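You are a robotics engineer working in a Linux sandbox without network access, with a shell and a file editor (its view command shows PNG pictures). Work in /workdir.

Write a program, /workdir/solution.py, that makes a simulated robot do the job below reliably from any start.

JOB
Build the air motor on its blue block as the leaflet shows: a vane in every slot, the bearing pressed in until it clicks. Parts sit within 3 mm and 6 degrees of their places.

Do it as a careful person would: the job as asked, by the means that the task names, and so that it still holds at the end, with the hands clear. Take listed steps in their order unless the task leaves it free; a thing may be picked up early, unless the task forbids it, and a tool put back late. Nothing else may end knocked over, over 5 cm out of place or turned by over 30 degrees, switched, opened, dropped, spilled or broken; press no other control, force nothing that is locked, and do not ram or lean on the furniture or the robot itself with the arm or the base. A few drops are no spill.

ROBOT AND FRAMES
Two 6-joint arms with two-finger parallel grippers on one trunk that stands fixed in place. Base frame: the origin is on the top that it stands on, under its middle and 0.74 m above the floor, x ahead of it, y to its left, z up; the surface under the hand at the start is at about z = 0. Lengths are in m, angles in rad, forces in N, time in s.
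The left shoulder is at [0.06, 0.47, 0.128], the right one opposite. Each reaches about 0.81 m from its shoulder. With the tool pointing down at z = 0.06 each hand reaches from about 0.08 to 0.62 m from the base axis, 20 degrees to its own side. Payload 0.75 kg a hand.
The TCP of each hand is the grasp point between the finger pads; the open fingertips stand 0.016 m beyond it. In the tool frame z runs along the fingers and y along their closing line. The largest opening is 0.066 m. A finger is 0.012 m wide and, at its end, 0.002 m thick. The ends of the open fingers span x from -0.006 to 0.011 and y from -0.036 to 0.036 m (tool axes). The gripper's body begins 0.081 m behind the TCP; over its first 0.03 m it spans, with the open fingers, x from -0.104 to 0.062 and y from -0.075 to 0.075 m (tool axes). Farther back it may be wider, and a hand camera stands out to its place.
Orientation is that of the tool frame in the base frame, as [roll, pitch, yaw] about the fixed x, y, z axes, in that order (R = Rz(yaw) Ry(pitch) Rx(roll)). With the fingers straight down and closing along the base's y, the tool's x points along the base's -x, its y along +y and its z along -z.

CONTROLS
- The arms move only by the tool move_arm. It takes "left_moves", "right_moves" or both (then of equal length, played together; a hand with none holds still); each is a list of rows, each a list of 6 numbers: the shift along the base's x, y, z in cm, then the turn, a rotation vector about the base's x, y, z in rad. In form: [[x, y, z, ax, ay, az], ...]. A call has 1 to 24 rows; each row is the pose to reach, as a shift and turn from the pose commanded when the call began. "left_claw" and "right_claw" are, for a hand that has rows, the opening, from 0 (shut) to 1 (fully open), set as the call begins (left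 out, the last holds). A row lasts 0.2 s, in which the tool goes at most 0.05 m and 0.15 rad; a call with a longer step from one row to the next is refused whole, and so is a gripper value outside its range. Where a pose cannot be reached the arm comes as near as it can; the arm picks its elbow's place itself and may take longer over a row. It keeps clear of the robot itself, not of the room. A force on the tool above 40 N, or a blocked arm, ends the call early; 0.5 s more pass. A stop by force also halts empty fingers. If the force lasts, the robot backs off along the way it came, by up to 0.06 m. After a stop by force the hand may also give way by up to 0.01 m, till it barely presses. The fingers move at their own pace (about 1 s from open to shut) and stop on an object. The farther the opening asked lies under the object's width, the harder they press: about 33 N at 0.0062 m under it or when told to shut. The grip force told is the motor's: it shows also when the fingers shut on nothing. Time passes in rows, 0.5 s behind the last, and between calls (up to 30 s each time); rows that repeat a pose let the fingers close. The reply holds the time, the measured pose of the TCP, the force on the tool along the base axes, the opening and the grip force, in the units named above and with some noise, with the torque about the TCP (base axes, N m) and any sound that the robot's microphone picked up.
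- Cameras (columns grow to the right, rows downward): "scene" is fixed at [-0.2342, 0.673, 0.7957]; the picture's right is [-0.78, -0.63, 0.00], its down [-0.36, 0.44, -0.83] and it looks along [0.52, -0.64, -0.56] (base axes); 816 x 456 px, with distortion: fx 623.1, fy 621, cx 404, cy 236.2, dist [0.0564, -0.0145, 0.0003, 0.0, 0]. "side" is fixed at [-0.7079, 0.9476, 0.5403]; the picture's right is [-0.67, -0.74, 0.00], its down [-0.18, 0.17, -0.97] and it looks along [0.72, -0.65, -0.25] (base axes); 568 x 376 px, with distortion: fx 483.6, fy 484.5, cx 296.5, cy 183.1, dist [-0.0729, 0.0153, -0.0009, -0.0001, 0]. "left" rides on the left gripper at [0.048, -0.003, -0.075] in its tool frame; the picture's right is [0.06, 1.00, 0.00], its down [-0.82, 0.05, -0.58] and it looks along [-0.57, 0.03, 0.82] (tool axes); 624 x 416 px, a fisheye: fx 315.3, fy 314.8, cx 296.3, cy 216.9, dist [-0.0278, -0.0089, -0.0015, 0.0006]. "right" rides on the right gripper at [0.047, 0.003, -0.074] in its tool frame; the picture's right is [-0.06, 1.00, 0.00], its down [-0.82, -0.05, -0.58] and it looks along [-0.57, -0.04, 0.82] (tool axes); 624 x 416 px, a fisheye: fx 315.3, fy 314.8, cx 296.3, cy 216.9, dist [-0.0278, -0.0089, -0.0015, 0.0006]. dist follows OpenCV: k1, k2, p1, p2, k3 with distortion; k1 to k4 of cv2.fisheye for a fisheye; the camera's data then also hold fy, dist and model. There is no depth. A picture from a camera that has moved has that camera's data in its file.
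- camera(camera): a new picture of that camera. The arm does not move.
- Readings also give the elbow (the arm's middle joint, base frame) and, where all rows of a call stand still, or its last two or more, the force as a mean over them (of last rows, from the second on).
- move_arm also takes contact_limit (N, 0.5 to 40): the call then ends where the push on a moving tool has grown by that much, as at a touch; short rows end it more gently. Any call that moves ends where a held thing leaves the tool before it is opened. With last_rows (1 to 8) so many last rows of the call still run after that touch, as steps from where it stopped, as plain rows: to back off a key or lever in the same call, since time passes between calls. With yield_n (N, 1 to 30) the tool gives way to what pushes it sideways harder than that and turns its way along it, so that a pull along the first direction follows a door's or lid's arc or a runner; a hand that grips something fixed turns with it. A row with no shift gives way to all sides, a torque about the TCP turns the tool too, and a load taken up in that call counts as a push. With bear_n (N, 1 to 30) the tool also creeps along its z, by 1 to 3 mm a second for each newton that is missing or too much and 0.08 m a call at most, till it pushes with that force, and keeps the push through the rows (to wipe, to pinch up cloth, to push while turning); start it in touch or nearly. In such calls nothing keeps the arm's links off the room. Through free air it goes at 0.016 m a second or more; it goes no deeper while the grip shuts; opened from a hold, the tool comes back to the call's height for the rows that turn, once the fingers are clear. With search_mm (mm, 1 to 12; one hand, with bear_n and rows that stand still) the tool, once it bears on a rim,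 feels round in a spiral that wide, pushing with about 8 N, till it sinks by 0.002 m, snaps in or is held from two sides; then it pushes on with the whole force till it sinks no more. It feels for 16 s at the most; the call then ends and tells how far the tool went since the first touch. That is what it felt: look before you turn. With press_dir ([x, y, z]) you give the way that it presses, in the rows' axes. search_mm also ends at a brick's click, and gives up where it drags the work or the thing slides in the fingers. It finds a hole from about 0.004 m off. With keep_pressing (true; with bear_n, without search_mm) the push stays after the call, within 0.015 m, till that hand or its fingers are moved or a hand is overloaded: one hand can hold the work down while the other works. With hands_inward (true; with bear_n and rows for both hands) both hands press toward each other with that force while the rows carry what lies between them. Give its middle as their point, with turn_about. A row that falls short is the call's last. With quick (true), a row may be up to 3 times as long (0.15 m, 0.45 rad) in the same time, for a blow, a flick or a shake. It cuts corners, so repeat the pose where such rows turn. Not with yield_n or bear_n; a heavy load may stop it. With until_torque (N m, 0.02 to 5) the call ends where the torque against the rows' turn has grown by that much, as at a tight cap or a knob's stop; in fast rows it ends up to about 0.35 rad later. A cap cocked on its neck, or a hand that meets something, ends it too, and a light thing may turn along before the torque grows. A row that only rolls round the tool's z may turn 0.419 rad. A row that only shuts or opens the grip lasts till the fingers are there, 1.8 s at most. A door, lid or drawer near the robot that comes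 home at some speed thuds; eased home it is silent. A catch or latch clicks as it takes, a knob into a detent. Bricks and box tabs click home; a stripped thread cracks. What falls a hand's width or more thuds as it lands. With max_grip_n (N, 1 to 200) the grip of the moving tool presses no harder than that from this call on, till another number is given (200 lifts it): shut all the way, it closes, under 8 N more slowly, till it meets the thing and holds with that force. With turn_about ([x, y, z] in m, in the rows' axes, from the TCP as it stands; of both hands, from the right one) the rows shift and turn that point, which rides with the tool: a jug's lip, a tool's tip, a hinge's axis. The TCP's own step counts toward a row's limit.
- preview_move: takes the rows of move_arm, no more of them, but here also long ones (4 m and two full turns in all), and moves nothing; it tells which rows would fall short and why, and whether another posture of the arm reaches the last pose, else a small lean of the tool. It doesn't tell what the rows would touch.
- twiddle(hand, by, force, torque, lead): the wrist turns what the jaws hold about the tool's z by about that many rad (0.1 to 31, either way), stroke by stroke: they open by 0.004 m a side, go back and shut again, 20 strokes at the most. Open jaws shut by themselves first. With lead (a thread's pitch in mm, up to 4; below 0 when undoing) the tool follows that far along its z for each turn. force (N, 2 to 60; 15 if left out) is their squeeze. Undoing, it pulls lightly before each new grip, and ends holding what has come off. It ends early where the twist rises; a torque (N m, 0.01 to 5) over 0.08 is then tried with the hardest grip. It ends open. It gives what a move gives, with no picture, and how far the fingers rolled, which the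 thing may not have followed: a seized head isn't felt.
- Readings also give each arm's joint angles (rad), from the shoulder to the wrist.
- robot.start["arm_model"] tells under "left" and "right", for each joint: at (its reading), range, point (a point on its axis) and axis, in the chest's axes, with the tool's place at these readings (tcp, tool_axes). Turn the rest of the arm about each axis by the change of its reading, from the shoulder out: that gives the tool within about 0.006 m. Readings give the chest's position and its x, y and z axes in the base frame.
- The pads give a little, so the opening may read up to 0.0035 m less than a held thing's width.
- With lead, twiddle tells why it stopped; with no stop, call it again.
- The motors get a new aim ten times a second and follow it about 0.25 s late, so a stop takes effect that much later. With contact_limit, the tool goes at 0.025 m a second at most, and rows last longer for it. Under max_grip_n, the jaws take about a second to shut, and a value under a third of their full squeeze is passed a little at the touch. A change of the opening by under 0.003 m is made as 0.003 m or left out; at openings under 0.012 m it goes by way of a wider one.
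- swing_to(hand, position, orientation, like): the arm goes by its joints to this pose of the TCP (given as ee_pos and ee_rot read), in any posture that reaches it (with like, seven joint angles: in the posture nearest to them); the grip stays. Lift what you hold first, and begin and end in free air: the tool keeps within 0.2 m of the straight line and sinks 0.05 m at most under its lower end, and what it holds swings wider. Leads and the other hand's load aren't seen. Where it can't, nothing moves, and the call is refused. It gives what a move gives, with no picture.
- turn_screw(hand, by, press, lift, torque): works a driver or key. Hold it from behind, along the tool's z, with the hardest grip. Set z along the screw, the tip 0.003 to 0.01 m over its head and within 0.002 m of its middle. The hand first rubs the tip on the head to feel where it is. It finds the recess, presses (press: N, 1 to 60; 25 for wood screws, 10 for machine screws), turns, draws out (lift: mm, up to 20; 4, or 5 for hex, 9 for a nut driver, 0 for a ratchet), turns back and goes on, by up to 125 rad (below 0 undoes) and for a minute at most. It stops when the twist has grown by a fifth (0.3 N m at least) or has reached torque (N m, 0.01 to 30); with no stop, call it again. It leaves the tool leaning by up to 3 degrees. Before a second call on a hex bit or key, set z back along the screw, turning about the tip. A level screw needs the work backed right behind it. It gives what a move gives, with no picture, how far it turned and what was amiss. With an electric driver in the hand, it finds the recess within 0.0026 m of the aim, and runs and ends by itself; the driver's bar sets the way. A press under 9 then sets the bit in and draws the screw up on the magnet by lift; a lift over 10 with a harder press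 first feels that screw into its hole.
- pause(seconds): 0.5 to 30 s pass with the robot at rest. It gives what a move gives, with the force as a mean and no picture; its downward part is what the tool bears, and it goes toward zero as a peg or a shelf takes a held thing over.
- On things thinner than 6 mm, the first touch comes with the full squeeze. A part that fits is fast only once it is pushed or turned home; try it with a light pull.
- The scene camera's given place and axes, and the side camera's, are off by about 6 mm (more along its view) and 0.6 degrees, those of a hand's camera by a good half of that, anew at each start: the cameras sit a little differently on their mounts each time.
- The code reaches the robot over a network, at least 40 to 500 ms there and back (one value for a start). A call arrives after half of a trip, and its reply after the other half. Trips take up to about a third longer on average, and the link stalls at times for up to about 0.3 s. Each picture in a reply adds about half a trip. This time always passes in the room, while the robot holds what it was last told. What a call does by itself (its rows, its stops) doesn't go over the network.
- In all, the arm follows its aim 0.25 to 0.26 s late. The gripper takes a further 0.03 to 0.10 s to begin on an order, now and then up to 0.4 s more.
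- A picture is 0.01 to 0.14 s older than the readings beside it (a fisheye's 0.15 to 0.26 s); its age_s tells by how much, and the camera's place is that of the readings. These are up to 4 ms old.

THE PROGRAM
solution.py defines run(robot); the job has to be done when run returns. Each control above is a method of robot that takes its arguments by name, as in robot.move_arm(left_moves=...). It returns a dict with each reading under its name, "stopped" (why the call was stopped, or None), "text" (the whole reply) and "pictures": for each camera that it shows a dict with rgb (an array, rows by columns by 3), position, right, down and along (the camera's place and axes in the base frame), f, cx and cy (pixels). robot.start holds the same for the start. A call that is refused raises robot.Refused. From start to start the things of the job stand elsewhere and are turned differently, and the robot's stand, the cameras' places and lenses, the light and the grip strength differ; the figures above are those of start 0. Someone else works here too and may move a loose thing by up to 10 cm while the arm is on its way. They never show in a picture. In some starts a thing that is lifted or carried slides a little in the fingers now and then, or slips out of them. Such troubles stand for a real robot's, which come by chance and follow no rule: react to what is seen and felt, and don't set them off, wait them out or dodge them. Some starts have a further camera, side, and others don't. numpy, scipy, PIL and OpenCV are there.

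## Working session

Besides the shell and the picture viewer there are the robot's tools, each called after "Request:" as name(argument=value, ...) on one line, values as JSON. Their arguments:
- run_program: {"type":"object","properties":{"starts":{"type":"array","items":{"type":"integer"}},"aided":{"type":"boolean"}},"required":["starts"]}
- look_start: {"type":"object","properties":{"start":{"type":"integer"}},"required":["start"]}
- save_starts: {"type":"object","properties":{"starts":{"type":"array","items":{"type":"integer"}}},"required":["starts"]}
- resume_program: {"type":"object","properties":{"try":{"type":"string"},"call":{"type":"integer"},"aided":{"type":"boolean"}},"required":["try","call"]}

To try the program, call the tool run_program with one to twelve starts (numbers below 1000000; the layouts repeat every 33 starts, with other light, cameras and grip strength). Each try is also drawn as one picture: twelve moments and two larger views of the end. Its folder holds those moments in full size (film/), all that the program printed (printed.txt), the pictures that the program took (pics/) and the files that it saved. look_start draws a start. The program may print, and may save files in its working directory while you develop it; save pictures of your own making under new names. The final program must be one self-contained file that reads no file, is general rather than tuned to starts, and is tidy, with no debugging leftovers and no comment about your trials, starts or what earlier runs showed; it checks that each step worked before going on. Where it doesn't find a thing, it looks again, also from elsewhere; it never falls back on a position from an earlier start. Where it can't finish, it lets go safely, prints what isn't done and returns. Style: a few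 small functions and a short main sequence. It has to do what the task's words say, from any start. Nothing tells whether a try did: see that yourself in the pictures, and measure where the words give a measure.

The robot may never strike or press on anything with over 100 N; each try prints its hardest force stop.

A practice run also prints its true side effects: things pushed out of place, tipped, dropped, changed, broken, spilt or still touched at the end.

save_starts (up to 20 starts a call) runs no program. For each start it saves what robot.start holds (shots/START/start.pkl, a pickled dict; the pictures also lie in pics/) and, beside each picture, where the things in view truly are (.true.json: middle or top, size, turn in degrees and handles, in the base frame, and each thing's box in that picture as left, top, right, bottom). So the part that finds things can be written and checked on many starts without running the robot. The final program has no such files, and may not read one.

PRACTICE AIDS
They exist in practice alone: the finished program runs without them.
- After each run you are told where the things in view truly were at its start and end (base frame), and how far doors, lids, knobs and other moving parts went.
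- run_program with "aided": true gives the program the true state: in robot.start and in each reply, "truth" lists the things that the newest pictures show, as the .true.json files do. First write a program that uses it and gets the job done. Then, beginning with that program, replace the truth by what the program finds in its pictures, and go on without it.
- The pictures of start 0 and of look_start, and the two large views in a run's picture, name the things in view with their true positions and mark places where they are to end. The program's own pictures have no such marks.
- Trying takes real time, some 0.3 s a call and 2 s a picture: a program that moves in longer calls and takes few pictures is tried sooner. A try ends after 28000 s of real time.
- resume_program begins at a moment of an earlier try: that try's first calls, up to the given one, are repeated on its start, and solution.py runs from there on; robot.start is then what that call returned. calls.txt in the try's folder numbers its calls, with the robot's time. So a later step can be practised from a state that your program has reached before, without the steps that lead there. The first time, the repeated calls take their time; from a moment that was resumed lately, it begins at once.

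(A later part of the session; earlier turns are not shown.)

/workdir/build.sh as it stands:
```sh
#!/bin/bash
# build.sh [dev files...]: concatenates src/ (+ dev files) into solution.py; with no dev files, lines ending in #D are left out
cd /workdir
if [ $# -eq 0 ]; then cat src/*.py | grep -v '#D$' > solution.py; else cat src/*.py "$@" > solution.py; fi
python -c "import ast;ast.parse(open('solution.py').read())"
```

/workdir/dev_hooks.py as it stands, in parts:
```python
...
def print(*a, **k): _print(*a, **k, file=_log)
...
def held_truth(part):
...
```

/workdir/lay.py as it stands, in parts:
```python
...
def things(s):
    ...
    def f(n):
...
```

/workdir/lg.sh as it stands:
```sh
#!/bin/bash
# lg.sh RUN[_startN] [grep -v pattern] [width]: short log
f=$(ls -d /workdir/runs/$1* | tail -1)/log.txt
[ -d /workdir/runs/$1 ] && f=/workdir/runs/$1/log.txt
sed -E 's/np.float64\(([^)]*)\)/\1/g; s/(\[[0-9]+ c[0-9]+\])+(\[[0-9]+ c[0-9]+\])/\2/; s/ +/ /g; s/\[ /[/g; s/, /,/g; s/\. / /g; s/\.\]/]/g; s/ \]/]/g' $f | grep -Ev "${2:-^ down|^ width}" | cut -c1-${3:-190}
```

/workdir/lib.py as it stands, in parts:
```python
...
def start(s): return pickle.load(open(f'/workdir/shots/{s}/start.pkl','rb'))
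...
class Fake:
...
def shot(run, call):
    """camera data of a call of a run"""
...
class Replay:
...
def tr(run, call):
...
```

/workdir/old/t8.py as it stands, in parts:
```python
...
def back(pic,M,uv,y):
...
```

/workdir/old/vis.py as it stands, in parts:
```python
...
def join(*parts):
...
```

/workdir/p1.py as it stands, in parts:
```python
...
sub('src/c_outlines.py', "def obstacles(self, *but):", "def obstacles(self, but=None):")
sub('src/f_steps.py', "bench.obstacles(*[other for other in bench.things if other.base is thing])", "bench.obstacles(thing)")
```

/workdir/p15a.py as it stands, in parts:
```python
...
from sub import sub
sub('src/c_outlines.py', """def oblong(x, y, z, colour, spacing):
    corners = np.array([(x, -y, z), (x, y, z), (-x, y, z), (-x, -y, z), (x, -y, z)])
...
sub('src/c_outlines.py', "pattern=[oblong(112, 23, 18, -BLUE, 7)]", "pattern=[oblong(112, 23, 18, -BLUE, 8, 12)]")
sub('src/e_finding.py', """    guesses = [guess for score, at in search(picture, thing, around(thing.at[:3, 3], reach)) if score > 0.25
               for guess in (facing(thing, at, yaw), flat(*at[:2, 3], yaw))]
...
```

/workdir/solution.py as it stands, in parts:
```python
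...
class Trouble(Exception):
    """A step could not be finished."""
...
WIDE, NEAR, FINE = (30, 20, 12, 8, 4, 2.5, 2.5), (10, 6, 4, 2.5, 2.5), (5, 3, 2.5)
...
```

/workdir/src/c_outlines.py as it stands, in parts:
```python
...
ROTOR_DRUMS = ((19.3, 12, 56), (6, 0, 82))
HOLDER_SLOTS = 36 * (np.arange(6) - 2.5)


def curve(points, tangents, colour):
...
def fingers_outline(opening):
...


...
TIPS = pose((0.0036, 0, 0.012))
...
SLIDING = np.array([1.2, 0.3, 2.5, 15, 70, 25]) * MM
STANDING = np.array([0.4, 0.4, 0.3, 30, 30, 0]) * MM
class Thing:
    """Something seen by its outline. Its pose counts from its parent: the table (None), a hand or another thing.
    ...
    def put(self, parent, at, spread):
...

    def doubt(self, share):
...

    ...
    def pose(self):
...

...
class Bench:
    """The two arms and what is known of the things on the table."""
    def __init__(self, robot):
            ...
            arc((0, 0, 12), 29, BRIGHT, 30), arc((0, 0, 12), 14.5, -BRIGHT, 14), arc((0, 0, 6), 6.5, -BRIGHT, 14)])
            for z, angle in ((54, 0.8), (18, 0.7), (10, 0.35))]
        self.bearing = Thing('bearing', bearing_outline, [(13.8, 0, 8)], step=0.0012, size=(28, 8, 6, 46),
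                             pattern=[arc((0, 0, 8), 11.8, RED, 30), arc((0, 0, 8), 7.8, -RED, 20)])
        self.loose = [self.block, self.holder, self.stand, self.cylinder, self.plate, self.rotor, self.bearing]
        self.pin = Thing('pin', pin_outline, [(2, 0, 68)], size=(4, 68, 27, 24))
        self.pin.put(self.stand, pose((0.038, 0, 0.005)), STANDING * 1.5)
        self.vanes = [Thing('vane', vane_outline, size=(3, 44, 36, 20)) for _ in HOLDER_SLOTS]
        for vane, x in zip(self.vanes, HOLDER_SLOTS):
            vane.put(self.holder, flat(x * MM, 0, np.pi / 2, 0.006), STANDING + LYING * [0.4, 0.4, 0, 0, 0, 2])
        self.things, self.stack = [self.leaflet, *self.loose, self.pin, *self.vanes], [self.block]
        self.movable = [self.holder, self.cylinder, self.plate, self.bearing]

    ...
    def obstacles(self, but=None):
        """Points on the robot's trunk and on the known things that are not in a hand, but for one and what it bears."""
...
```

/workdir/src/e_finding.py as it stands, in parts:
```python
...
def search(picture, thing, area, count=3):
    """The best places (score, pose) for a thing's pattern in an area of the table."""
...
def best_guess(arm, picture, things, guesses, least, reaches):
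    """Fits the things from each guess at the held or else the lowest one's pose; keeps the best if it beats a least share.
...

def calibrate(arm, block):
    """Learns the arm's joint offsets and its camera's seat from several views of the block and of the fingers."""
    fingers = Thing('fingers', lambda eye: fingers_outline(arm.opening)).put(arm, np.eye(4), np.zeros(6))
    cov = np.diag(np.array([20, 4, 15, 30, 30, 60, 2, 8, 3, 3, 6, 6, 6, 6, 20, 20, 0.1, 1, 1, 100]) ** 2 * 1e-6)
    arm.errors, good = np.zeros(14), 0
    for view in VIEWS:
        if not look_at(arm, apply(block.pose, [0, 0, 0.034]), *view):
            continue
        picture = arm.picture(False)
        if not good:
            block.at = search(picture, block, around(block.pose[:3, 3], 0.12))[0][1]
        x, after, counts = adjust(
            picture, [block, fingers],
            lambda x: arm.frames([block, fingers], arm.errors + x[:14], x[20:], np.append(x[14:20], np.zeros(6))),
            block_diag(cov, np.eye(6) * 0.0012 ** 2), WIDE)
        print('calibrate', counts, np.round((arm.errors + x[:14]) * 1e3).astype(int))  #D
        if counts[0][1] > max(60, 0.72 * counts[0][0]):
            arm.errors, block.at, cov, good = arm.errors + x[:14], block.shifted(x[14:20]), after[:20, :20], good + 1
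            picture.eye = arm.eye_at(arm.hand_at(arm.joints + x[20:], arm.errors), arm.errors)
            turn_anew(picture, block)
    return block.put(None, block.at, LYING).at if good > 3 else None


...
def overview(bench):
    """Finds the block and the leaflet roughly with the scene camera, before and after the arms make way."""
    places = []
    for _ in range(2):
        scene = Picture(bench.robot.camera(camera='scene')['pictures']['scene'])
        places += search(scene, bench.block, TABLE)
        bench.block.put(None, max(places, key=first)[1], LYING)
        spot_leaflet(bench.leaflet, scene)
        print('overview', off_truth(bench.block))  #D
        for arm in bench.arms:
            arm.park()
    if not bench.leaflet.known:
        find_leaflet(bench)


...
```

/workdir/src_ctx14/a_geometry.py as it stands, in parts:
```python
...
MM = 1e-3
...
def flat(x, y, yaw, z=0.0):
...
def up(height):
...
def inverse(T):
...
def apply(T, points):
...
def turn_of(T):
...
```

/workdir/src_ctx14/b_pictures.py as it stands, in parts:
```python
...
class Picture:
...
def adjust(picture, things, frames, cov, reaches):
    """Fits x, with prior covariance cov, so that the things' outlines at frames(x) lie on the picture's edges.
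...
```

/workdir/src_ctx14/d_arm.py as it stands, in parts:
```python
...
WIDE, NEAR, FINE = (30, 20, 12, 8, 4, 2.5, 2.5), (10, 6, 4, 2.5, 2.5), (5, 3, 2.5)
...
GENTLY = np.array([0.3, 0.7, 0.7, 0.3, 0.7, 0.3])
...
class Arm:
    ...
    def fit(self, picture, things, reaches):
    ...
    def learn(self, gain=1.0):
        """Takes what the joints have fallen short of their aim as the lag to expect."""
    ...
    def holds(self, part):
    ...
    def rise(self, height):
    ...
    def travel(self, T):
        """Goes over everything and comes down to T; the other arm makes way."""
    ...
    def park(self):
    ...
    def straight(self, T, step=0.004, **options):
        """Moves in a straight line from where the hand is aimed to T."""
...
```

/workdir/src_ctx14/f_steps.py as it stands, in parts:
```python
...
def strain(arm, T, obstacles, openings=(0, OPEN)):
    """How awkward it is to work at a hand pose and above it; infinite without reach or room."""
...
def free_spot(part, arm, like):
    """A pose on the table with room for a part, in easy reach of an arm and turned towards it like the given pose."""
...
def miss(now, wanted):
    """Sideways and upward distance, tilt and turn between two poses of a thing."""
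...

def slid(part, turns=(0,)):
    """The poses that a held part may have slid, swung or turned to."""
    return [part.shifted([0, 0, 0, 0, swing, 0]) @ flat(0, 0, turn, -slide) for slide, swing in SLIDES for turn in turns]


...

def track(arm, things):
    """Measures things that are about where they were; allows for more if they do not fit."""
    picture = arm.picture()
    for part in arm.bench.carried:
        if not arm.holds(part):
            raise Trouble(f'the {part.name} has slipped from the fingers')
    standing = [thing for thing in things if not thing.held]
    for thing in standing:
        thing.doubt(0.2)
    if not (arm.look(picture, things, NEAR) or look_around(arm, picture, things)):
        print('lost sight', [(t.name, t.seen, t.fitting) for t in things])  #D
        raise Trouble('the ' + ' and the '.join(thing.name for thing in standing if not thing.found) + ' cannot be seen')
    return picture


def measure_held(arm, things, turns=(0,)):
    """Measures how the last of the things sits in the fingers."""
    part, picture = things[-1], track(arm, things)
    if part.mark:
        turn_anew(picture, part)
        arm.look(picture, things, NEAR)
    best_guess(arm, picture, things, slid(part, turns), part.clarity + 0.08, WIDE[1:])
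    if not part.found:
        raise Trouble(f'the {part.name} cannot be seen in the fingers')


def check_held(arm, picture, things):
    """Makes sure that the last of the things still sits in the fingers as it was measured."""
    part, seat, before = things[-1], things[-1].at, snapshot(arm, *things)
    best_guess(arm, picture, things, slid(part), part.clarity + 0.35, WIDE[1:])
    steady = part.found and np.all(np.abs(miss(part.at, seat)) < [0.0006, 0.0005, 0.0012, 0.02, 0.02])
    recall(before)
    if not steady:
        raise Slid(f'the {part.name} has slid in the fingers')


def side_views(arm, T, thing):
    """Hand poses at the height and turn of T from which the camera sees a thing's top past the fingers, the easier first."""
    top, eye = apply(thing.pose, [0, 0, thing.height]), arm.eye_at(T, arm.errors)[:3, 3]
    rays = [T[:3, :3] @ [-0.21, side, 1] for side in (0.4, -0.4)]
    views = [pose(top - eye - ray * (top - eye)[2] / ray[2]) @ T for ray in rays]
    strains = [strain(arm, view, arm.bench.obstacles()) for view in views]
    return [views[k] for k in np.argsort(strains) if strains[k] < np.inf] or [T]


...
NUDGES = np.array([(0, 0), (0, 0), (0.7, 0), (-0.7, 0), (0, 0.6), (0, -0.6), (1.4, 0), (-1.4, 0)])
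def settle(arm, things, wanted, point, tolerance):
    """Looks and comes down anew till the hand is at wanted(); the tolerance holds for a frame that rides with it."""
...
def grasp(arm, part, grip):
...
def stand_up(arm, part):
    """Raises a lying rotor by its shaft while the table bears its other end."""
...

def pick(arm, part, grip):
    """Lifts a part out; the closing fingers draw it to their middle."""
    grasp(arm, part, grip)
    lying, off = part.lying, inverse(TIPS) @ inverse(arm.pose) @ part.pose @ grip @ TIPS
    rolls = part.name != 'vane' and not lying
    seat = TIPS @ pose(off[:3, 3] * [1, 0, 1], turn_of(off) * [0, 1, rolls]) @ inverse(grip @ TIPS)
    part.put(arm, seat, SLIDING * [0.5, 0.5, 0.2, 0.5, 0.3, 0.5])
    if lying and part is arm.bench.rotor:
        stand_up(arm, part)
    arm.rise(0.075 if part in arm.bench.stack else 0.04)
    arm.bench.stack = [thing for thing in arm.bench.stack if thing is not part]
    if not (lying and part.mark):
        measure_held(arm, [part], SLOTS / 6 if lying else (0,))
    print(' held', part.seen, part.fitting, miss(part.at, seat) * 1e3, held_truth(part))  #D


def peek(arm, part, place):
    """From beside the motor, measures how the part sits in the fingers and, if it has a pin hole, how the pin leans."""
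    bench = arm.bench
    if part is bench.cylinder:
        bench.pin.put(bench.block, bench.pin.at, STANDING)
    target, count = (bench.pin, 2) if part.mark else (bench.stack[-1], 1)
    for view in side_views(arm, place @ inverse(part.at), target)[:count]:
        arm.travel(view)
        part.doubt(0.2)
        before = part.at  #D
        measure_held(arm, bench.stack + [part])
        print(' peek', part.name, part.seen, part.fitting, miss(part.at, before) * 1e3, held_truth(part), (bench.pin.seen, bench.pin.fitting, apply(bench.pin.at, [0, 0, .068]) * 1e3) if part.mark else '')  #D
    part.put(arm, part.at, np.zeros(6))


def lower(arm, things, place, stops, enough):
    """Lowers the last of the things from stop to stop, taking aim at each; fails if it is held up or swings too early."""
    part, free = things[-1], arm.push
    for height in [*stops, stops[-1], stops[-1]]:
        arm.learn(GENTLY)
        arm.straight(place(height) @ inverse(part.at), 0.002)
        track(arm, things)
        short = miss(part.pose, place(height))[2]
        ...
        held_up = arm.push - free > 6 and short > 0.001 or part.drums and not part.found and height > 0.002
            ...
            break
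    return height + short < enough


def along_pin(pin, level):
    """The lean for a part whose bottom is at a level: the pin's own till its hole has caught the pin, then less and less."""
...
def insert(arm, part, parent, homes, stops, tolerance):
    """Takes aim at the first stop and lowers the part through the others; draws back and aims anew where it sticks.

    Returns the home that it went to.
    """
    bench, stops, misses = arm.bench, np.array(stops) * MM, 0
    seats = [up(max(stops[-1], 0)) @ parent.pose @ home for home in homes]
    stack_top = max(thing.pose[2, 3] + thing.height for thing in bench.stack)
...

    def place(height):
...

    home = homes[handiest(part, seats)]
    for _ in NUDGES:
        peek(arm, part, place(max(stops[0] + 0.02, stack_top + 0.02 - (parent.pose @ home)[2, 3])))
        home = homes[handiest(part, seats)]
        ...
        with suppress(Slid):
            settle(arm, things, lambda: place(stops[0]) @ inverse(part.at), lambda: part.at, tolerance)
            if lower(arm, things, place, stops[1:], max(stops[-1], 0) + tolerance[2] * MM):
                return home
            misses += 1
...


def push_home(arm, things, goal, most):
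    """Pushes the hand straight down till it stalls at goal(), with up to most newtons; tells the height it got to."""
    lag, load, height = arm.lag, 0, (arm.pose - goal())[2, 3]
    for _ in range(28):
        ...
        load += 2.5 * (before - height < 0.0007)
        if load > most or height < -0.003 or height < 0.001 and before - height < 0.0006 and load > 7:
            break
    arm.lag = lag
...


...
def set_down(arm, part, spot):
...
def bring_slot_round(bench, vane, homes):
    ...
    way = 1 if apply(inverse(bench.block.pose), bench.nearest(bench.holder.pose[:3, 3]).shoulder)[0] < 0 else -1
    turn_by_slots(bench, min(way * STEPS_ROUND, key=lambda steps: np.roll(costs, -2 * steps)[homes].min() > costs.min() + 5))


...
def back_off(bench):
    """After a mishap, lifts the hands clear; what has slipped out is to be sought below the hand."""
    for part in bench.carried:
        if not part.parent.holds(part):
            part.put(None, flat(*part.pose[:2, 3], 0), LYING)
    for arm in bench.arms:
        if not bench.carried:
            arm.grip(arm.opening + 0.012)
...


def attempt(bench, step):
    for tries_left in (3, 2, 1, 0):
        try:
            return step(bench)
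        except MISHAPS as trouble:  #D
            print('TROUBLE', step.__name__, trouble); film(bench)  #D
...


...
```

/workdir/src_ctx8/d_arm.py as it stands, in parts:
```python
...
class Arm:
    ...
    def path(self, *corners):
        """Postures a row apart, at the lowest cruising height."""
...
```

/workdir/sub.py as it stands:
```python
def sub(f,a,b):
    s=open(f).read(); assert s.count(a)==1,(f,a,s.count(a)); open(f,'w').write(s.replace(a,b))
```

View /workdir/v/a.png

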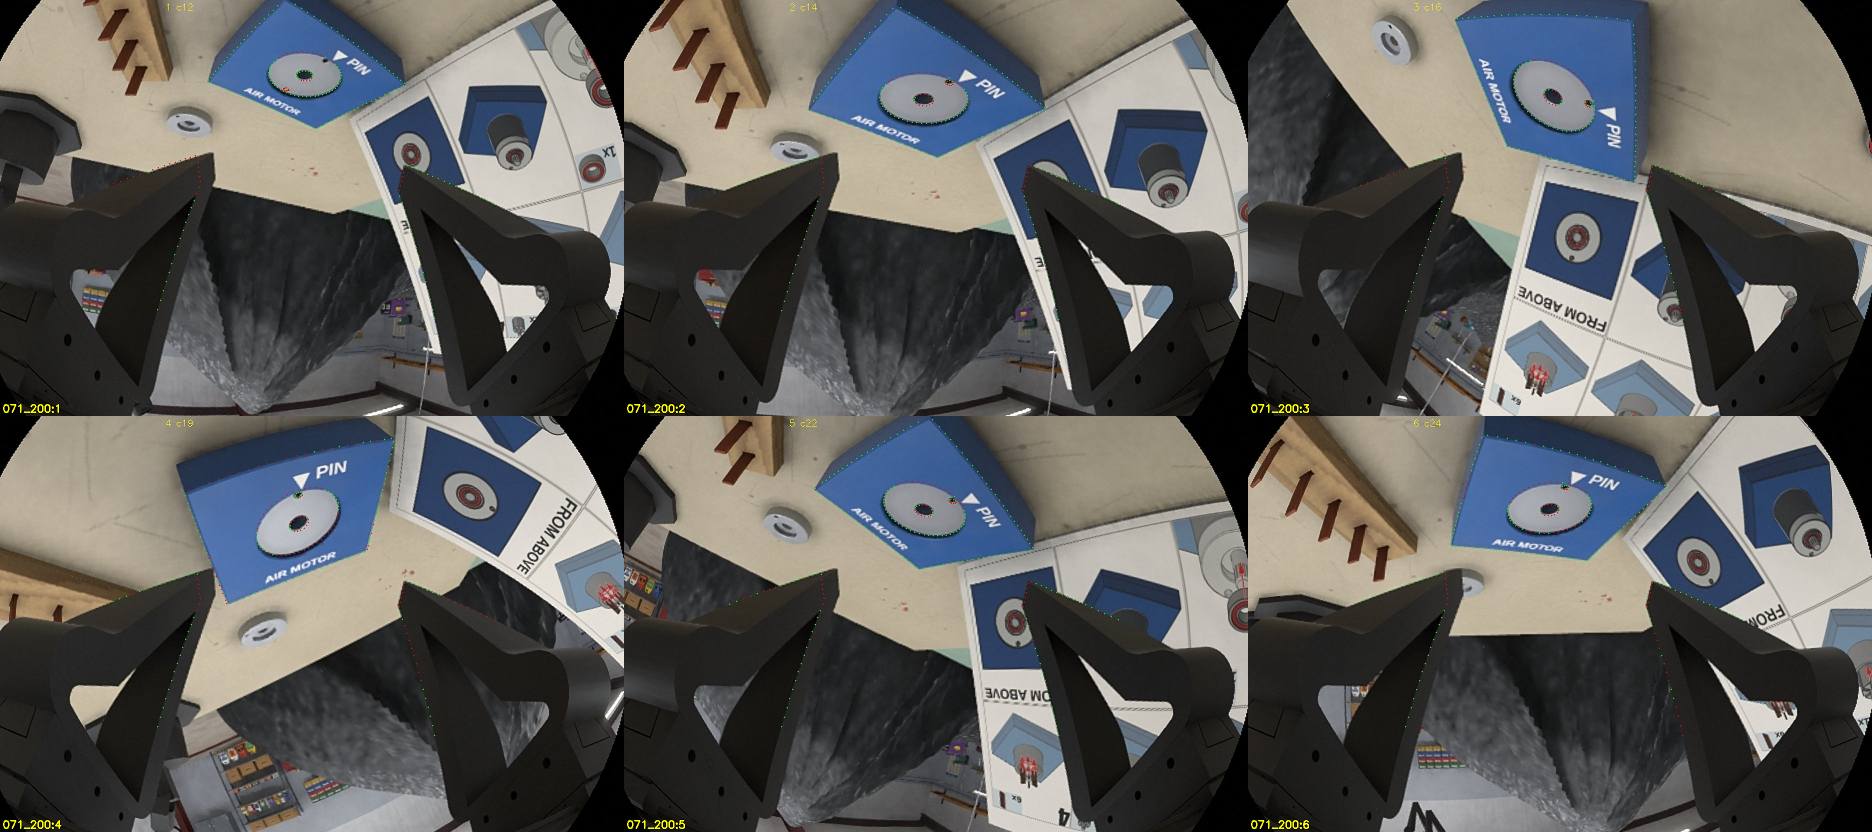

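```bash
cd /workdir && cat > p15b.py <<'EOF'
import sys; sys.path.insert(0,'.')
from sub import sub
sub('src/e_finding.py', '''def calibrate(arm, block):
    """Learns the arm's joint offsets and its camera's seat from several views of the block and of the fingers."""
    fingers = Thing('fingers', lambda eye: fingers_outline(arm.opening)).put(arm, np.eye(4), np.zeros(6))
    cov = np.diag(np.array([20, 4, 15, 30, 30, 60, 2, 8, 3, 3, 6, 6, 6, 6, 20, 20, 0.1, 1, 1, 100]) ** 2 * 1e-6)
    arm.errors, good = np.zeros(14), 0
''', '''def camera_seat(arm, fingers):
    """How the hand's camera sits on its mount, as far as the fingers' outline tells; with the covariance."""
    picture, cov, fits = arm.picture(False), np.diag(np.array([3, 3, 6, 6, 6, 6]) ** 2 * 1e-6), []
    for shift in product((0, -0.004, 0.004), (0, -0.004, 0.004), [0]):
        x, after, counts = adjust(picture, [fingers], lambda x: [inverse(arm.mount @ pose(shift + x[:3], x[3:]))], cov, WIDE)
        fits.append((counts[0][1] - 500 * np.linalg.norm(shift), x + [*shift, 0, 0, 0], after))
    print('seat', [round(f[0]) for f in fits], max(fits, key=first)[1] * 1e3)  #D
    return max(fits, key=first)[1:]


def calibrate(arm, block):
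    """Learns the arm's joint offsets and its camera's seat from several views of the block and of the fingers."""
    fingers = Thing('fingers', lambda eye: fingers_outline(arm.opening)).put(arm, np.eye(4), np.zeros(6))
    seat, cov = camera_seat(arm, fingers)
    cov = block_diag(np.diag([20, 4, 15, 30, 30, 60, 2, 8]) ** 2 * 1e-6, cov, np.diag([20, 20, 0.1, 1, 1, 100]) ** 2 * 1e-6)
    arm.errors, good = np.append(np.zeros(8), seat), 0
''')
EOF
python p15b.py; cat > t75.py <<'EOF'
from lib import *
import os, time
exec(open('src/e_finding.py').read().split('def camera_seat')[1].split('def calibrate')[0].join(['def camera_seat', '']).replace("print('seat', [round(f[0]) for f in fits], max(fits, key=first)[1] * 1e3)", "OUT[:] = [round(f[0]) for f in fits]"))
OUT = []; res = []
def one(arm, d, tag):
    arm.robot = Replay(d)
    fingers = Thing('fingers', lambda eye: fingers_outline(arm.opening)).put(arm, np.eye(4), np.zeros(6))
    x, cov = camera_seat(arm, fingers); res.append((max(OUT), OUT[0], tag, list(OUT), (x * 1e3).round(1)))
t0 = time.time()
for n in sorted(os.listdir('shots'), key=int):
    b = Bench(Fake(n))
    for arm in b.arms: one(arm, start(n)['pictures'][arm.side], n + arm.side)
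print((time.time() - t0) / len(res))
for r in sorted(res, key=lambda r: r[:2])[:8]: print(*r)
print('first worse', [r[:3] for r in res if r[0] > r[1] + 3])
res.clear(); arm = Bench(Fake(200)).arms[1]
one(arm, start(200)['pictures']['left'], 'start')
for c in (12, 14, 16, 19, 22, 24): one(arm, shot('071_start200', c), str(c))
for r in res: print(*r)
EOF
OMP_NUM_THREADS=1 python t75.py
```

```text
0.1444337010383606
63 63 202right [63, 61, 61, 61, 60, 60, 61, 60, 60] [ 3.4 -1.9  3.8  0.3  1.5  1.4]
65 65 61right [65, 21, 63, 63, 17, 30, 63, 62, 62] [ 2.7  1.5  6.   3.5  3.5 -0.2]
66 66 20right [66, 64, 64, 64, 22, 63, 64, 63, 63] [ 1.5  2.9 -0.9 -1.2 -3.  -2.4]
66 66 35right [66, 64, 64, 64, 63, 63, 64, 63, 63] [ 0.1 -2.6  0.5 -0.9 -1.6 -1.9]
66 66 42right [66, 64, 64, 64, 63, 63, 64, 63, 63] [ 0.3 -1.5  0.7  1.2 -0.1 -7.1]
66 66 70right [66, 64, 64, 64, 63, 63, 48, 48, 47] [ -0.6   1.7 -11.1  -6.   -0.8   5.5]
67 67 20left [67, 65, 65, 65, 64, 64, 65, 64, 64] [ 2.   0.4  1.2  2.8  4.6 -0.5]
67 67 24right [67, 65, 65, 65, 64, 64, 65, 64, 65] [-0.1  2.   4.4  1.  -5.2  4.3]
first worse []
75 75 start [75, 73, 73, 73, 72, 72, 73, 72, 72] [-4.5  0.2 -7.5  2.8  2.  -2.7]
63 57 12 [57, 56, 46, 63, 62, 44, 56, 55, 52] [-4.7  0.1 -7.5  2.5  3.  -2.4]
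66 60 14 [60, 58, 58, 66, 65, 65, 36, 35, 35] [-4.7  0.2 -7.5  3.4  3.4 -2.4]
59 47 16 [47, 45, 44, 59, 58, 58, 44, 43, 43] [-4.5  0.2 -7.5  3.4  1.5 -3. ]
58 58 19 [58, 56, 56, 56, 55, 55, 56, 47, 55] [-4.4  0.1 -7.5  1.9  0.8 -3.4]
58 58 22 [58, 56, 44, 56, 55, 43, 56, 55, 43] [-0.9 -2.4  1.6  4.  -7.5 11.2]
63 63 24 [63, 54, 60, 60, 60, 42, 54, 53, 53] [-4.6  0.1 -7.5  2.6  2.4 -2.8]
```

```bash
cd /workdir && cat > p15c.py <<'EOF'
import sys; sys.path.insert(0,'.')
from sub import sub
sub('src/e_finding.py', """    picture, cov, fits = arm.picture(False), np.diag(np.array([3, 3, 6, 6, 6, 6]) ** 2 * 1e-6), []
""", """    picture, cov, fits = Picture(arm.robot.start['pictures'][arm.side]), np.diag([3, 3, 6, 6, 6, 6]) ** 2 * 1e-6, []
""")
F = 'src/f_steps.py'
sub(F, '''def track(arm, things):
    """Measures things that are about where they were; allows for more if they do not fit."""
''', '''def track(arm, things):
    """Measures things that are about where they were; allows for more if they do not fit."""
''')
sub(F, '''def slid(part, turns=(0,)):
''', '''def alike(seat, other):
    return np.all(np.abs(miss(seat, other)) < [0.0006, 0.0005, 0.0012, 0.02, 0.02])


def slid(part, turns=(0,)):
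''')
sub(F, '''def measure_held(arm, things, turns=(0,)):
    """Measures how the last of the things sits in the fingers."""
''', '''def measure_held(arm, things, turns=(0,), former=()):
    """Measures how the last of the things sits in the fingers; it may have slid, or sit in one of its former seats."""
''')
sub(F, "    best_guess(arm, picture, things, slid(part, turns), part.clarity + 0.08, WIDE[1:])", "    best_guess(arm, picture, things, [*former, *slid(part, turns)], part.clarity + 0.08, WIDE[1:])")
sub(F, "    steady = part.found and np.all(np.abs(miss(part.at, seat)) < [0.0006, 0.0005, 0.0012, 0.02, 0.02])\n", "    steady = part.found and alike(part.at, seat)\n")
sub(F, '''    views = [pose(top - eye - ray * (top - eye)[2] / ray[2]) @ T for ray in rays]
    strains = [strain(arm, view, arm.bench.obstacles()) for view in views]
    return [views[k] for k in np.argsort(strains) if strains[k] < np.inf] or [T]
''', '''    for nearer in np.outer([0, 0.04, 0.08], (arm.shoulder - top) * [1, 1, 0]):
        views = [pose(nearer + top - eye - ray * (top - eye)[2] / ray[2]) @ T for ray in rays]
        strains = [strain(arm, view, arm.bench.obstacles()) for view in views]
        if min(strains) < np.inf:
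            return [views[k] for k in np.argsort(strains) if strains[k] < np.inf]
    return [T]
''')
sub(F, '''def pick(arm, part, grip):
    """Lifts a part out; the closing fingers draw it to their middle."""
    grasp(arm, part, grip)
    lying, off = part.lying, inverse(TIPS) @ inverse(arm.pose) @ part.pose @ grip @ TIPS
    rolls = part.name != 'vane' and not lying
    seat = TIPS @ pose(off[:3, 3] * [1, 0, 1], turn_of(off) * [0, 1, rolls]) @ inverse(grip @ TIPS)
    part.put(arm, seat, SLIDING * [0.5, 0.5, 0.2, 0.5, 0.3, 0.5])
    if lying and part is arm.bench.rotor:
        stand_up(arm, part)
    arm.rise(0.075 if part in arm.bench.stack else 0.04)
    arm.bench.stack = [thing for thing in arm.bench.stack if thing is not part]
''', '''def check_free(arm, vane, slot):
    """Makes sure that the holder has not come along with a vane; if it has, it is lowered back."""
    try:
        track(arm, [arm.bench.holder])
    except Trouble:
        if arm.holds(vane):
            arm.straight(arm.bench.holder.pose @ slot @ inverse(vane.at))
            vane.put(arm.bench.holder, slot, STANDING)
        raise


def pick(arm, part, grip):
    """Lifts a part out; the closing fingers draw it to their middle."""
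    grasp(arm, part, grip)
    lying, slot, off = part.lying, part.at, inverse(TIPS) @ inverse(arm.pose) @ part.pose @ grip @ TIPS
    rolls = part.name != 'vane' and not lying
    seat = TIPS @ pose(off[:3, 3] * [1, 0, 1], turn_of(off) * [0, 1, rolls]) @ inverse(grip @ TIPS)
    part.put(arm, seat, SLIDING * [0.5, 0.5, 0.2, 0.5, 0.3, 0.5])
    if lying and part is arm.bench.rotor:
        stand_up(arm, part)
    arm.rise(0.075 if part in arm.bench.stack else 0.04)
    arm.bench.stack = [thing for thing in arm.bench.stack if thing is not part]
    if part.name == 'vane':
        check_free(arm, part, slot)
''')
sub(F, '''    """From beside the motor, measures how the part sits in the fingers and, if it has a pin hole, how the pin leans."""
    bench = arm.bench
    if part is bench.cylinder:
        bench.pin.put(bench.block, bench.pin.at, STANDING)
    target, count = (bench.pin, 2) if part.mark else (bench.stack[-1], 1)
    for view in side_views(arm, place @ inverse(part.at), target)[:count]:
        arm.travel(view)
        part.doubt(0.2)
        before = part.at  #D
        measure_held(arm, bench.stack + [part])
        print(' peek', part.name, part.seen, part.fitting, miss(part.at, before) * 1e3, held_truth(part), (bench.pin.seen, bench.pin.fitting, apply(bench.pin.at, [0, 0, .068]) * 1e3) if part.mark else '')  #D
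''', '''    """From beside the motor, measures how the part sits in the fingers, till two views agree on it.

    For a part with a pin hole, it also measures from both sides how the pin leans.
    """
    bench, seats = arm.bench, [part.at]
    if part is bench.cylinder:
        bench.pin.put(bench.block, bench.pin.at, STANDING)
    views = side_views(arm, place @ inverse(part.at), bench.pin if part.mark else bench.stack[-1])
    for view in views + [up(0.012) @ view for view in views]:
        arm.travel(view)
        part.doubt(0.2)
        measure_held(arm, bench.stack + [part], former=seats[:-1])
        print(' peek', part.name, part.seen, part.fitting, miss(part.at, seats[-1]) * 1e3, held_truth(part), (bench.pin.seen, bench.pin.fitting, apply(bench.pin.at, [0, 0, .068]) * 1e3) if part.mark else '')  #D
        if len(seats) == len(views) if part.mark else any(alike(part.at, seat) for seat in seats):
            break
        seats.append(part.at)
''')
sub(F, '''    Returns the home that it went to.
    """
    bench, stops, misses = arm.bench, np.array(stops) * MM, 0
''', '''    A part that seems to slide while the hand takes aim is measured anew, twice at most. Returns the home that it went to.
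    """
    bench, stops, misses = arm.bench, np.array(stops) * MM, 0
''')
sub(F, "    for _ in NUDGES:\n        peek(", "    for tries in range(len(NUDGES)):\n        peek(")
sub(F, """            settle(arm, things, lambda: place(stops[0]) @ inverse(part.at), lambda: part.at, tolerance)
""", """            watched = things if tries < misses + 2 else things[:-1]
            settle(arm, watched, lambda: place(stops[0]) @ inverse(part.at), lambda: part.at, tolerance)
""")
sub(F, '''def attempt(bench, step):
    for tries_left in (3, 2, 1, 0):
        try:
            return step(bench)
''', '''def put_away(parts):
    for part in parts:
        with suppress(Trouble):
            set_down(part.parent, part, free_spot(part, part.parent, part.pose))


def attempt(bench, step):
    """Tries a step four times; for the third try, a loose part that is still in a hand is put down and taken anew."""
    for tries_left in (3, 2, 1, 0):
        try:
            put_away([part for part in bench.carried if part in bench.loose and tries_left == 1])
            return step(bench)
''')
sub(F, '''    for part in bench.carried:
        with suppress(Trouble):
            set_down(part.parent, part, free_spot(part, part.parent, part.pose))
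    for arm in bench.arms:
        arm.park()''', '''    put_away(bench.carried)
    for arm in bench.arms:
        arm.park()''')
EOF
python p15c.py; python - <<'EOF'
import re,glob,numpy as np
np.set_printoptions(precision=1,suppress=True)
for name in ('pin','vane','rotor','bearing'):
  V=[]
  for f in sorted(glob.glob('/workdir/runs/0[5-7]*/log.txt')):
    V+=[np.array(m.split(),float) for m in re.findall(r' peek %s \d+ \d+ \[(.*?)\]'%name,open(f).read())]
  V=np.abs(V); print(name,len(V),'not alike',(V>=[.6,.5,1.2,20,20]).any(1).mean().round(2),(V>=[.6,.5,1.2,20,20]).mean(0)*100)
EOF
```

```text
pin 103 not alike 0.07 [5.8 4.9 3.9 4.9 0. ]
vane 419 not alike 0.03 [2.6 0.5 1.4 2.6 0. ]
rotor 69 not alike 0.38 [17.4 18.8 24.6 20.3 11.6]
bearing 43 not alike 0.02 [2.3 2.3 2.3 0.  0. ]
```

```bash
cd /workdir && cat > p15d.py <<'EOF'
import sys; sys.path.insert(0,'.')
from sub import sub
F = 'src/f_steps.py'
s = open(F).read()
a, b = s.index('def check_free'), s.index('def pick(')
s = s[:a] + '''def draw_vane(arm, vane):
    """Sets a gripped vane upright in its slot and draws it out; if the holder comes along, it is lowered back."""
    holder, slot = arm.bench.holder, VANE_PLACES[arm.bench.vanes.index(vane)]
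    upright = holder.pose @ slot @ inverse(vane.at)
    arm.learn(GENTLY)
    arm.straight(up(0.002) @ upright)
    arm.rise(0.038)
    try:
        track(arm, [holder])
    except Trouble:
        if arm.holds(vane):
            arm.straight(upright)
            vane.put(holder, slot, STANDING)
        raise


''' + s[b:]
open(F, 'w').write(s)
sub(F, "    lying, slot, off = part.lying, part.at, inverse", "    lying, off = part.lying, inverse")
sub(F, '''    arm.rise(0.075 if part in arm.bench.stack else 0.04)
    arm.bench.stack = [thing for thing in arm.bench.stack if thing is not part]
    if part.name == 'vane':
        check_free(arm, part, slot)
''', '''    if part.name == 'vane':
        draw_vane(arm, part)
    else:
        arm.rise(0.075 if part in arm.bench.stack else 0.04)
    arm.bench.stack = [thing for thing in arm.bench.stack if thing is not part]
''')
sub('src/c_outlines.py', "HOLDER_SLOTS = 36 * (np.arange(6) - 2.5)\n", "HOLDER_SLOTS = 36 * (np.arange(6) - 2.5)\nVANE_PLACES = [flat(x * MM, 0, np.pi / 2, 0.006) for x in HOLDER_SLOTS]\n")
sub('src/c_outlines.py', """        for vane, x in zip(self.vanes, HOLDER_SLOTS):
            vane.put(self.holder, flat(x * MM, 0, np.pi / 2, 0.006), STANDING""", """        for vane, place in zip(self.vanes, VANE_PLACES):
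            vane.put(self.holder, place, STANDING""")
EOF
python p15d.py; cat > t76.py <<'EOF'
from lib import *
arm, things = tr('071_start47', 648); h = arm.bench.holder; at = h.at
try: track(arm, [h]); print('tracked', h.seen, h.fitting, (h.at - at)[:3, 3] * 1e3)
except Trouble as e: print(e, h.seen, h.fitting, (h.at - at)[:3, 3] * 1e3)
EOF
OMP_NUM_THREADS=1 python t76.py
```

```text
tracked 130 55 [5.88 4.03 0.09]
```

```bash
cd /workdir && cat > p15e.py <<'EOF'
import sys; sys.path.insert(0,'.')
from sub import sub
F = 'src/f_steps.py'
sub(F, '''    try:
        track(arm, [holder])
    except Trouble:
        if arm.holds(vane):
            arm.straight(upright)
            vane.put(holder, slot, STANDING)
        raise
''', '''    holder.doubt(1)
    arm.fit(arm.picture(), [holder], NEAR)
    print(' holder stays', round(holder.share, 2))  #D
    if holder.share < 0.3 and arm.holds(vane):
        arm.straight(upright)
        vane.put(holder, slot, STANDING)
        raise Trouble('a vane sticks in the holder')
''')
sub(F, "costs.min() + 5))", "costs.min() + 4))")
EOF
python p15e.py; ./build.sh; awk 'length>125' solution.py; cat dry.py | head -40; ./lg.sh 071_start58 'xxxx' 200 | awk '/STEP set_pin/,/TROUBLE/' | cut -c1-170 | tail -22
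```

```text
"""dry.py N..: the whole job with an ideal robot and ideal sight; reports the least room to leaflet / pole / parts."""
import sys, time, traceback
from multiprocessing import Pool
import lib
from lib import *
class Ideal:
    Refused = ValueError
    def __init__(s, n):
        s.start = start(n); s.state = dict(s.start); s.rows = 0; s.calls = 0; s.worst = {}; s.step = ''
    def preview_move(s, **k):
        side = 'left' if 'left_moves' in k else 'right'; arm = [a for a in s.bench.arms if a.side == side][0]
        row = k[side + '_moves'][-1]; p = arm.command[:3, 3] + np.array(row[:3]) / 100
        return dict(text='fall short' if np.hypot(*(p - arm.shoulder)[:2]) < (0.15 if p[2] > 0.04 else 0.13) else '')
    def move_arm(s, **k):
        side = 'left' if 'left_moves' in k else 'right'; arm = [a for a in s.bench.arms if a.side == side][0]
        T0 = arm.command; s.state = dict(s.state); s.calls += 1; last = T0
        b = s.bench; groups = dict(leaflet=b.leaflet.points, pole=TRUNK)
        if s.travelling: groups['parts'] = np.vstack([t.points for t in b.things if t.known and not t.held and t is not b.leaflet])
        load = [apply(inverse(arm.pose), p.points) for p in b.carried if p.parent is arm]; load = [(p.min(0), p.max(0)) for p in load]
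        for row in k[side + '_moves']:
            T = pose(T0[:3, 3] + np.array(row[:3]) / 100); T[:3, :3] = pose(turn=row[3:])[:3, :3] @ T0[:3, :3]; s.rows += 1
            if np.linalg.norm((T - last)[:3, 3]) > 0.05 or np.linalg.norm(turn_of(T @ inverse(last))) > 0.15: s.worst['long'] = (0, s.step)
            last = T; q = joints_for(arm.shoulder, T)
            for name, pts in groups.items():
                if name == 'parts' and T[2, 3] < s.floor: continue
                hand = arm.hand_at(q, arm.errors); P = apply(inverse(hand), pts)
                elbow = apply(pose(arm.shoulder, (0, 0, q[0])) @ pose(turn=(0, q[1], 0)), UPPER_ARM); fore = apply(hand, [0, 0, -HAND]) - elbow
                along = np.clip((pts - elbow) @ fore / FOREARM ** 2, 0, 1)
                r = min(gap_to_hand(P, arm.opening, arm.opening, load), np.linalg.norm(elbow + along[:, None] * fore - pts, axis=1).min() - 0.04)
                if r < s.worst.get(name, (1,))[0]: s.worst[name] = (r, s.step + '/' + side[0] + '/z%d' % (T[2, 3] * 100))
        s.state[side + '_ee_pos'], s.state[side + '_ee_rot'] = T[:3, 3], Rotation.from_matrix(T[:3, :3]).as_euler('xyz')
        if side + '_claw' in k: s.state[side + '_gripper_width'] = k[side + '_claw'] * OPEN
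        s.state.update(stopped=None, heard='snap'); return s.state
def bench_for(n, robot):
    L = layout(n); b = Bench(robot); robot.bench = b
    for t, l in zip(b.things[:8], L.things): t.put(None, l.at, LYING)
    if n % 33 == 4: b.holder.put(None, flat(0.042, -0.184, np.radians(-91)), LYING)
    if not b.leaflet.known:
        scene = Picture(robot.start['pictures']['scene'])
        off = b.block.at[:3, 3] - search(scene, b.block, TABLE)[0][1][:3, 3]
[28 c114] AGAIN
[29 c117] guesses pin [0.51,0.71,0.71,0.09,0.67,0.57,0.41,0.57]
[30 c117] peek pin 48 38 [1.45 0.4 -2.7 31.19 -0.99] true [-2 4 1] tilt 11 
[31 c119] guesses pin [0.88,0.55,0.18,-0.12,0.66,0.6,0.56,0.65]
 settle pin [-0.4 -0.4 8.1 2.5 0.2] [(128,109),(48,34)]
[32 c121] guesses pin [0.75,0.74,-0.08,-0.11,0.69,0.6,0.66,0.18]
 settle pin [1.1 -0.6 -0.2 2.3 -4.2] [(127,96),(48,33)]
[33 c123] settle pin [-0.5 -0 0.9 5 0.9] [(127,99),(48,40)]
[34 c125] lower pin 12.4 [-0.3 -0.2 0.2 2.6 4.2] 0.2 [(122,93),(37,31)] true [-1 4 2] tilt 10
[35 c127] push 0 [1.62 -0.76 12.9] [-6.16 4.03 3.2] [-10.2,15.0,0.1] [0 -2 4 -1 -3 0] ['pin [-3 26 64] 0/10']
[36 c129] push 2.5 [1.51 -0.84 12.84] [-4.42 -2.24 -0.26] [4.7,-4.4,12.4] [3 -1 -0 -5 -1 1] ['pin [-3 25 64] 0/9']
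[37 c131] push 5.0 [1.18 -0.55 12.81] [-6.08 -5.07 0.62] [11.6,-13.0,16.5] [4 -0 -4 -6 -1 3] ['pin [-3 25 64] 0/10']
[38 c133] push 7.5 [1.24 1.01 12.12] [2.04 -10.5 -0.09] [11.3,-13.7,16.8] [4 -2 -3 -6 -4 4] ['pin [-4 24 63] 0/12']
[39 c135] push 10.0 [2.42 4.09 9.82] [10.7 -11.93 0.24] [12.6,-11.4,19.4] [4 -5 -1 -0 -7 4] ['pin [-9 21 62] 4/20']
[40 c137] push 10.0 [4.98 5.63 3.9] [20.04 -8.96 -2.19] [-7.0,20.3,14.0] [5 -8 5 9 -9 2] ['pin [-14 21 59] 0/30']
[41 c139] push 10.0 [4.62 5.65 1.05] [17.18 -7.11 -4.15] [9.1,0.2,20.0] [10 -5 5 22 -6 2] ['pin [-16 21 58] 0/33']
[42 c141] push 10.0 [3.67 4.79 -3.12] [7.31 -1.85 9.79] [9.4,1.6,18.0] [15 -3 2 34 2 3] ['pin [-17 20 57] -2/36']
[43 c143] eased [3.67 4.77 -3.18] [4.62 -1.89 6.02] [0.7,6.9,7.2] ['pin [-18 20 57] -2/36']
[44 c145] eased [3.76 4.57 -3.03] [2.95 -1.64 5.19] [-7.1,20.9,6.9] ['pin [-17 21 57] -2/36']
[45 c149] wide [('block',119,116),('pin',45,7)][46 c149] -> [0 0 0] [(119,116),(45,8)]
lost sight [('block',119,116),('pin',45,8)]
TROUBLE set_pin the pin cannot be seen
```

```bash
cd /workdir && python - <<'EOF'
import re,glob,numpy as np
np.set_printoptions(precision=1,suppress=True,linewidth=200)
R={'set_pin':[],'press_pin':[]}
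for f in sorted(glob.glob('/workdir/runs/0[6-7]*/log.txt')):
    step=None; m_={}
    for l in open(f):
        if l.startswith('STEP'): step=l.split()[1]
        m=re.search(r' push \S+ \[(.*?)\]',l)
        if m: v=np.array(m[1].split(),float); m_[step]=max(m_.get(step,0),np.hypot(*v[:2]))
    for s in m_: R[s].append((round(m_[s],1),f.split('/')[3]))
for s in R: print(s,len(R[s]),[(float(a),b) for a,b in sorted(R[s])[-6:]])
EOF
./lg.sh 071_start47 'xxxx' 200 | awk '/STEP press_pin/,/STEP set_rotor/' | cut -c1-170
```

```text
set_pin 43 [(1.7, '061_start110'), (1.7, '071_start202'), (1.9, '061_start112'), (2.2, '061_start123'), (2.2, '064_start141'), (7.5, '071_start58')]
press_pin 41 [(2.1, '071_start202'), (2.2, '061_start107'), (2.3, '071_start44'), (2.6, '060_start81'), (2.8, '061_start110'), (2.9, '071_start47')]
STEP press_pin
 guesses block [0.6,0.94]
[68 c203] spot block True 82 81 [0.03 -0.62] true-off [2 -0] -1
plan pin right 1.25 lean 0.0 [1.17 0.16 1.79 0 1.2 -0.48] [1.17 0.16 1.79 0 1.2 -0.48]
[69 c206] settle cylinder [0.4 0.8 12.4 6.7 -1.9] [(64,63),(10,2),(59,41)]
[70 c208] settle cylinder [0.3 -0.2 0.5 1 -0.2] [(63,63),(6,4),(50,35)]
[71 c211] round [0.43 0.12 -0.17 0.69 -0.24] [(59,59),(0,0),(41,31)]
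[72 c213] push 0 [1.65 1.12 6.07] [-1.62 -2.07 10.79] [-5.2,-10.2,-2.4] [0 -1 1 0 -1 1] ['pin [0 24 54] 122/0']
[73 c215] push 2.5 [0.92 0.06 5.41] [8.92 -0.81 1.29] [5.8,13.6,5.4] [-0 2 -5 -1 3 -6] ['pin [1 25 54] 121/1']
[74 c217] push 5.0 [-0.42 -2.86 4.97] [-3.88 2.51 -7.19] [-1.2,-5.9,10.1] [-2 -1 -2 0 -2 -9] ['pin [2 26 54] 121/4']
[75 c219] push 7.5 [1.24 1.23 4.67] [3.41 -0.02 6.19] [-2.2,-9.2,11.5] [-4 -5 2 1 1 -7] ['pin [0 24 54] 122/1']
[76 c221] push 10.0 [0.59 0.22 2.55] [-0.44 0.19 -0.5] [4.2,6.1,18.5] [-5 -4 -2 2 2 -12] ['pin [1 25 52] 122/1']
[77 c223] push 10.0 [0.4 -0.04 1.11] [-0.59 -0.79 -1.86] [4.3,4.6,19.5] [-6 -2 -2 2 0 -12] ['pin [1 25 50] 122/1']
[78 c225] push 10.0 [0.4 -0.16 0.51] [0.74 -0.6 -1.31] [3.9,5.1,18.9] [-6 -2 -2 1 0 -12] ['pin [1 25 50] 122/2']
[79 c227] eased [0.37 -0.14 0.28] [1.32 -2.08 5.13] [1.7,4.1,9.9] ['pin [1 25 50] 122/1']
[80 c229] eased [0.34 -0.07 0.36] [1.58 -1.58 5.9] [2.8,5.8,10.5] ['pin [1 25 50] 122/1']
 pressed pin 0.0005123028705047716 ['cyl [1 0 53] 0/0','pin [1 25 50] 122/1',[]]
CHECKPOINT s6 call 231
STEP set_rotor
```

```bash
cd /workdir && python - <<'EOF'
import re,glob,numpy as np
R=[]
for f in sorted(glob.glob('/workdir/runs/0[6-7]*/log.txt')):
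    load=None
    for l in open(f):
        m=re.search(r' push (\S+) ',l)
        if m: load=float(m[1])
        m=re.search(r"pressed pin (\S+) .*pin \[(.*?)\]",l)
        if m: R.append((round(float(m[1])*1e3,1),int(m[2].split()[2]),load))
print(sorted(R))
EOF
```

```text
[(-1.1, 48, 5.0), (-1.0, 48, 5.0), (-0.9, 48, 20.0), (-0.8, 48, 5.0), (-0.7, 48, 15.0), (-0.7, 48, 17.5), (-0.6, 48, 10.0), (-0.6, 48, 17.5), (-0.5, 48, 5.0), (-0.5, 48, 7.5), (-0.5, 48, 12.5), (-0.5, 48, 12.5), (-0.5, 48, 12.5), (-0.5, 48, 15.0), (-0.5, 48, 30.0), (-0.4, 48, 5.0), (-0.4, 48, 12.5), (-0.4, 48, 15.0), (-0.4, 48, 17.5), (-0.4, 48, 20.0), (-0.3, 48, 5.0), (-0.3, 48, 5.0), (-0.3, 48, 12.5), (-0.3, 48, 15.0), (-0.2, 48, 5.0), (-0.2, 48, 15.0), (-0.2, 48, 17.5), (-0.2, 48, 17.5), (-0.1, 48, 12.5), (-0.1, 48, 22.5), (-0.0, 48, 20.0), (0.0, 49, 7.5), (0.1, 48, 17.5), (0.2, 48, 5.0), (0.2, 49, 5.0), (0.2, 49, 17.5), (0.3, 49, 5.0), (0.5, 48, 20.0), (0.5, 50, 10.0), (0.7, 49, 5.0), (0.8, 49, 5.0), (0.9, 49, 5.0)]
```

```bash
cd /workdir && cat > p15f.py <<'EOF'
import sys; sys.path.insert(0,'.')
from sub import sub
F = 'src/f_steps.py'
sub(F, '''    """Pushes the hand straight down till it stalls at goal(), with up to most newtons; tells the height it got to."""
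''', '''    """Pushes the hand straight down till it stalls at goal(), with up to most newtons.

    Tells the height that it got to, or infinity if it was pushed aside.
    """
''')
sub(F, """        if load > most or height < -0.003 or height < 0.001 and before - height < 0.0006 and load > 7:
""", """        aside = np.linalg.norm((arm.pose - goal())[:2, 3]) > 0.004
        if aside or load > most or height < -0.003 or height < 0.001 and before - height < 0.0004 and load > 7:
""")
sub(F, """    return height


def sink""", """    return np.inf if aside else height


def sink""")
EOF
python p15f.py; sed -n 40,80p dry.py; OMP_NUM_THREADS=1 timeout 550 python dry.py 1 16 14 2 2>&1 | tail -12
```

```text
        off = b.block.at[:3, 3] - search(scene, b.block, TABLE)[0][1][:3, 3]
        b.leaflet.put(None, pose(np.clip(off, -0.03, 0.03)) @ search(scene, b.leaflet, TABLE)[0][1], LYING)
    if L.rotor.truth['tilt'] > 45:
        f = b.rotor.fallen[0]; f.put(None, L.rotor.at @ spin(-np.pi / 2), LYING); b.rotor.put(f, f.laid, np.zeros(6))
    return b
def track(arm, things):
    for t in things: t.found = True
def calibrate(arm, block):
    n = sum(look_at(arm, apply(block.pose, [0, 0, 0.034]), *v) for v in lib.VIEWS)
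    if n < 5: NOTES.append('cal%d' % n)
    return block.at
def survey(bench, things):
    views = [outlook(bench, np.array([x, y, 0]), 0) for x, y in OUTLOOKS]
    if not all(views): NOTES.append('views%d' % sum(map(len, views)))
    if things: raise Trouble('lost ' + things[0].name)
def push_home(arm, things, goal, most):
    arm.straight(goal()); return 0.0
def vane_ends(arm):
    for yaw in (None, 0.9, -0.9):
        if yaw is None or look_at(arm, apply(arm.bench.rotor.pose, [0, 0, 0.056]), 0.09, yaw): yield np.full(6, 0.02)
_travel, _plan, _turn = Arm.travel, lib.plan, lib.turn_rotor
def travel(self, T):
    self.robot.travelling, self.robot.floor = True, T[2, 3] + 0.02
    try: _travel(self, T)
    finally: self.robot.travelling = False
def plan(bench, part, *a):
    arm, grip = _plan(bench, part, *a); NOTES.append('%s:%s%d' % (part.name[0], arm.side[0], round((np.pi - tilt_of(grip)) * 10))); return arm, grip
Arm.travel = travel; Arm.holds = lambda s, p: True
NOTES = []
vars(lib).update(track=track, calibrate=calibrate, survey=survey, push_home=push_home, vane_ends=vane_ends, plan=plan, spot=lambda *a: True, clear_view=lambda a: None,
                 check_held=lambda *a: None, measure_held=lambda arm, things, *a: track(arm, things), FRICTION=np.zeros(6), LAG=np.zeros(6))
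def one(n):
    NOTES.clear(); t0 = time.time(); robot = Ideal(n); robot.travelling = False; b = bench_for(n, robot)
    try:
        for arm in b.arms: arm.park()
        for step in STEPS[1:]:
            robot.step = step.__name__; step(b)
        for arm in b.arms: arm.park()
    except Trouble as e: NOTES.append('TROUBLE %s %s' % (robot.step, e))
    except Exception: NOTES.append(traceback.format_exc())
    return '%d rows %d cpu %d ' % (n, robot.rows, time.time() - t0) + ' '.join('%s %d %s' % (k[:4], v[0] * 1e3, v[1]) for k, v in robot.worst.items() if v[0] < 0.02) + ' | ' + ' '.join(NOTES)
ValueError: need at least one array to concatenate
"""

The above exception was the direct cause of the following exception:

Traceback (most recent call last):
  File "/workdir/dry.py", line 82, in <module>
    for l in Pool().imap(one, map(int, sys.argv[1:])): print(l, flush=True)
             ~~~~~~~~~~~^^^^^^^^^^^^^^^^^^^^^^^^^^^^^
ValueError: need at least one array to concatenate
```

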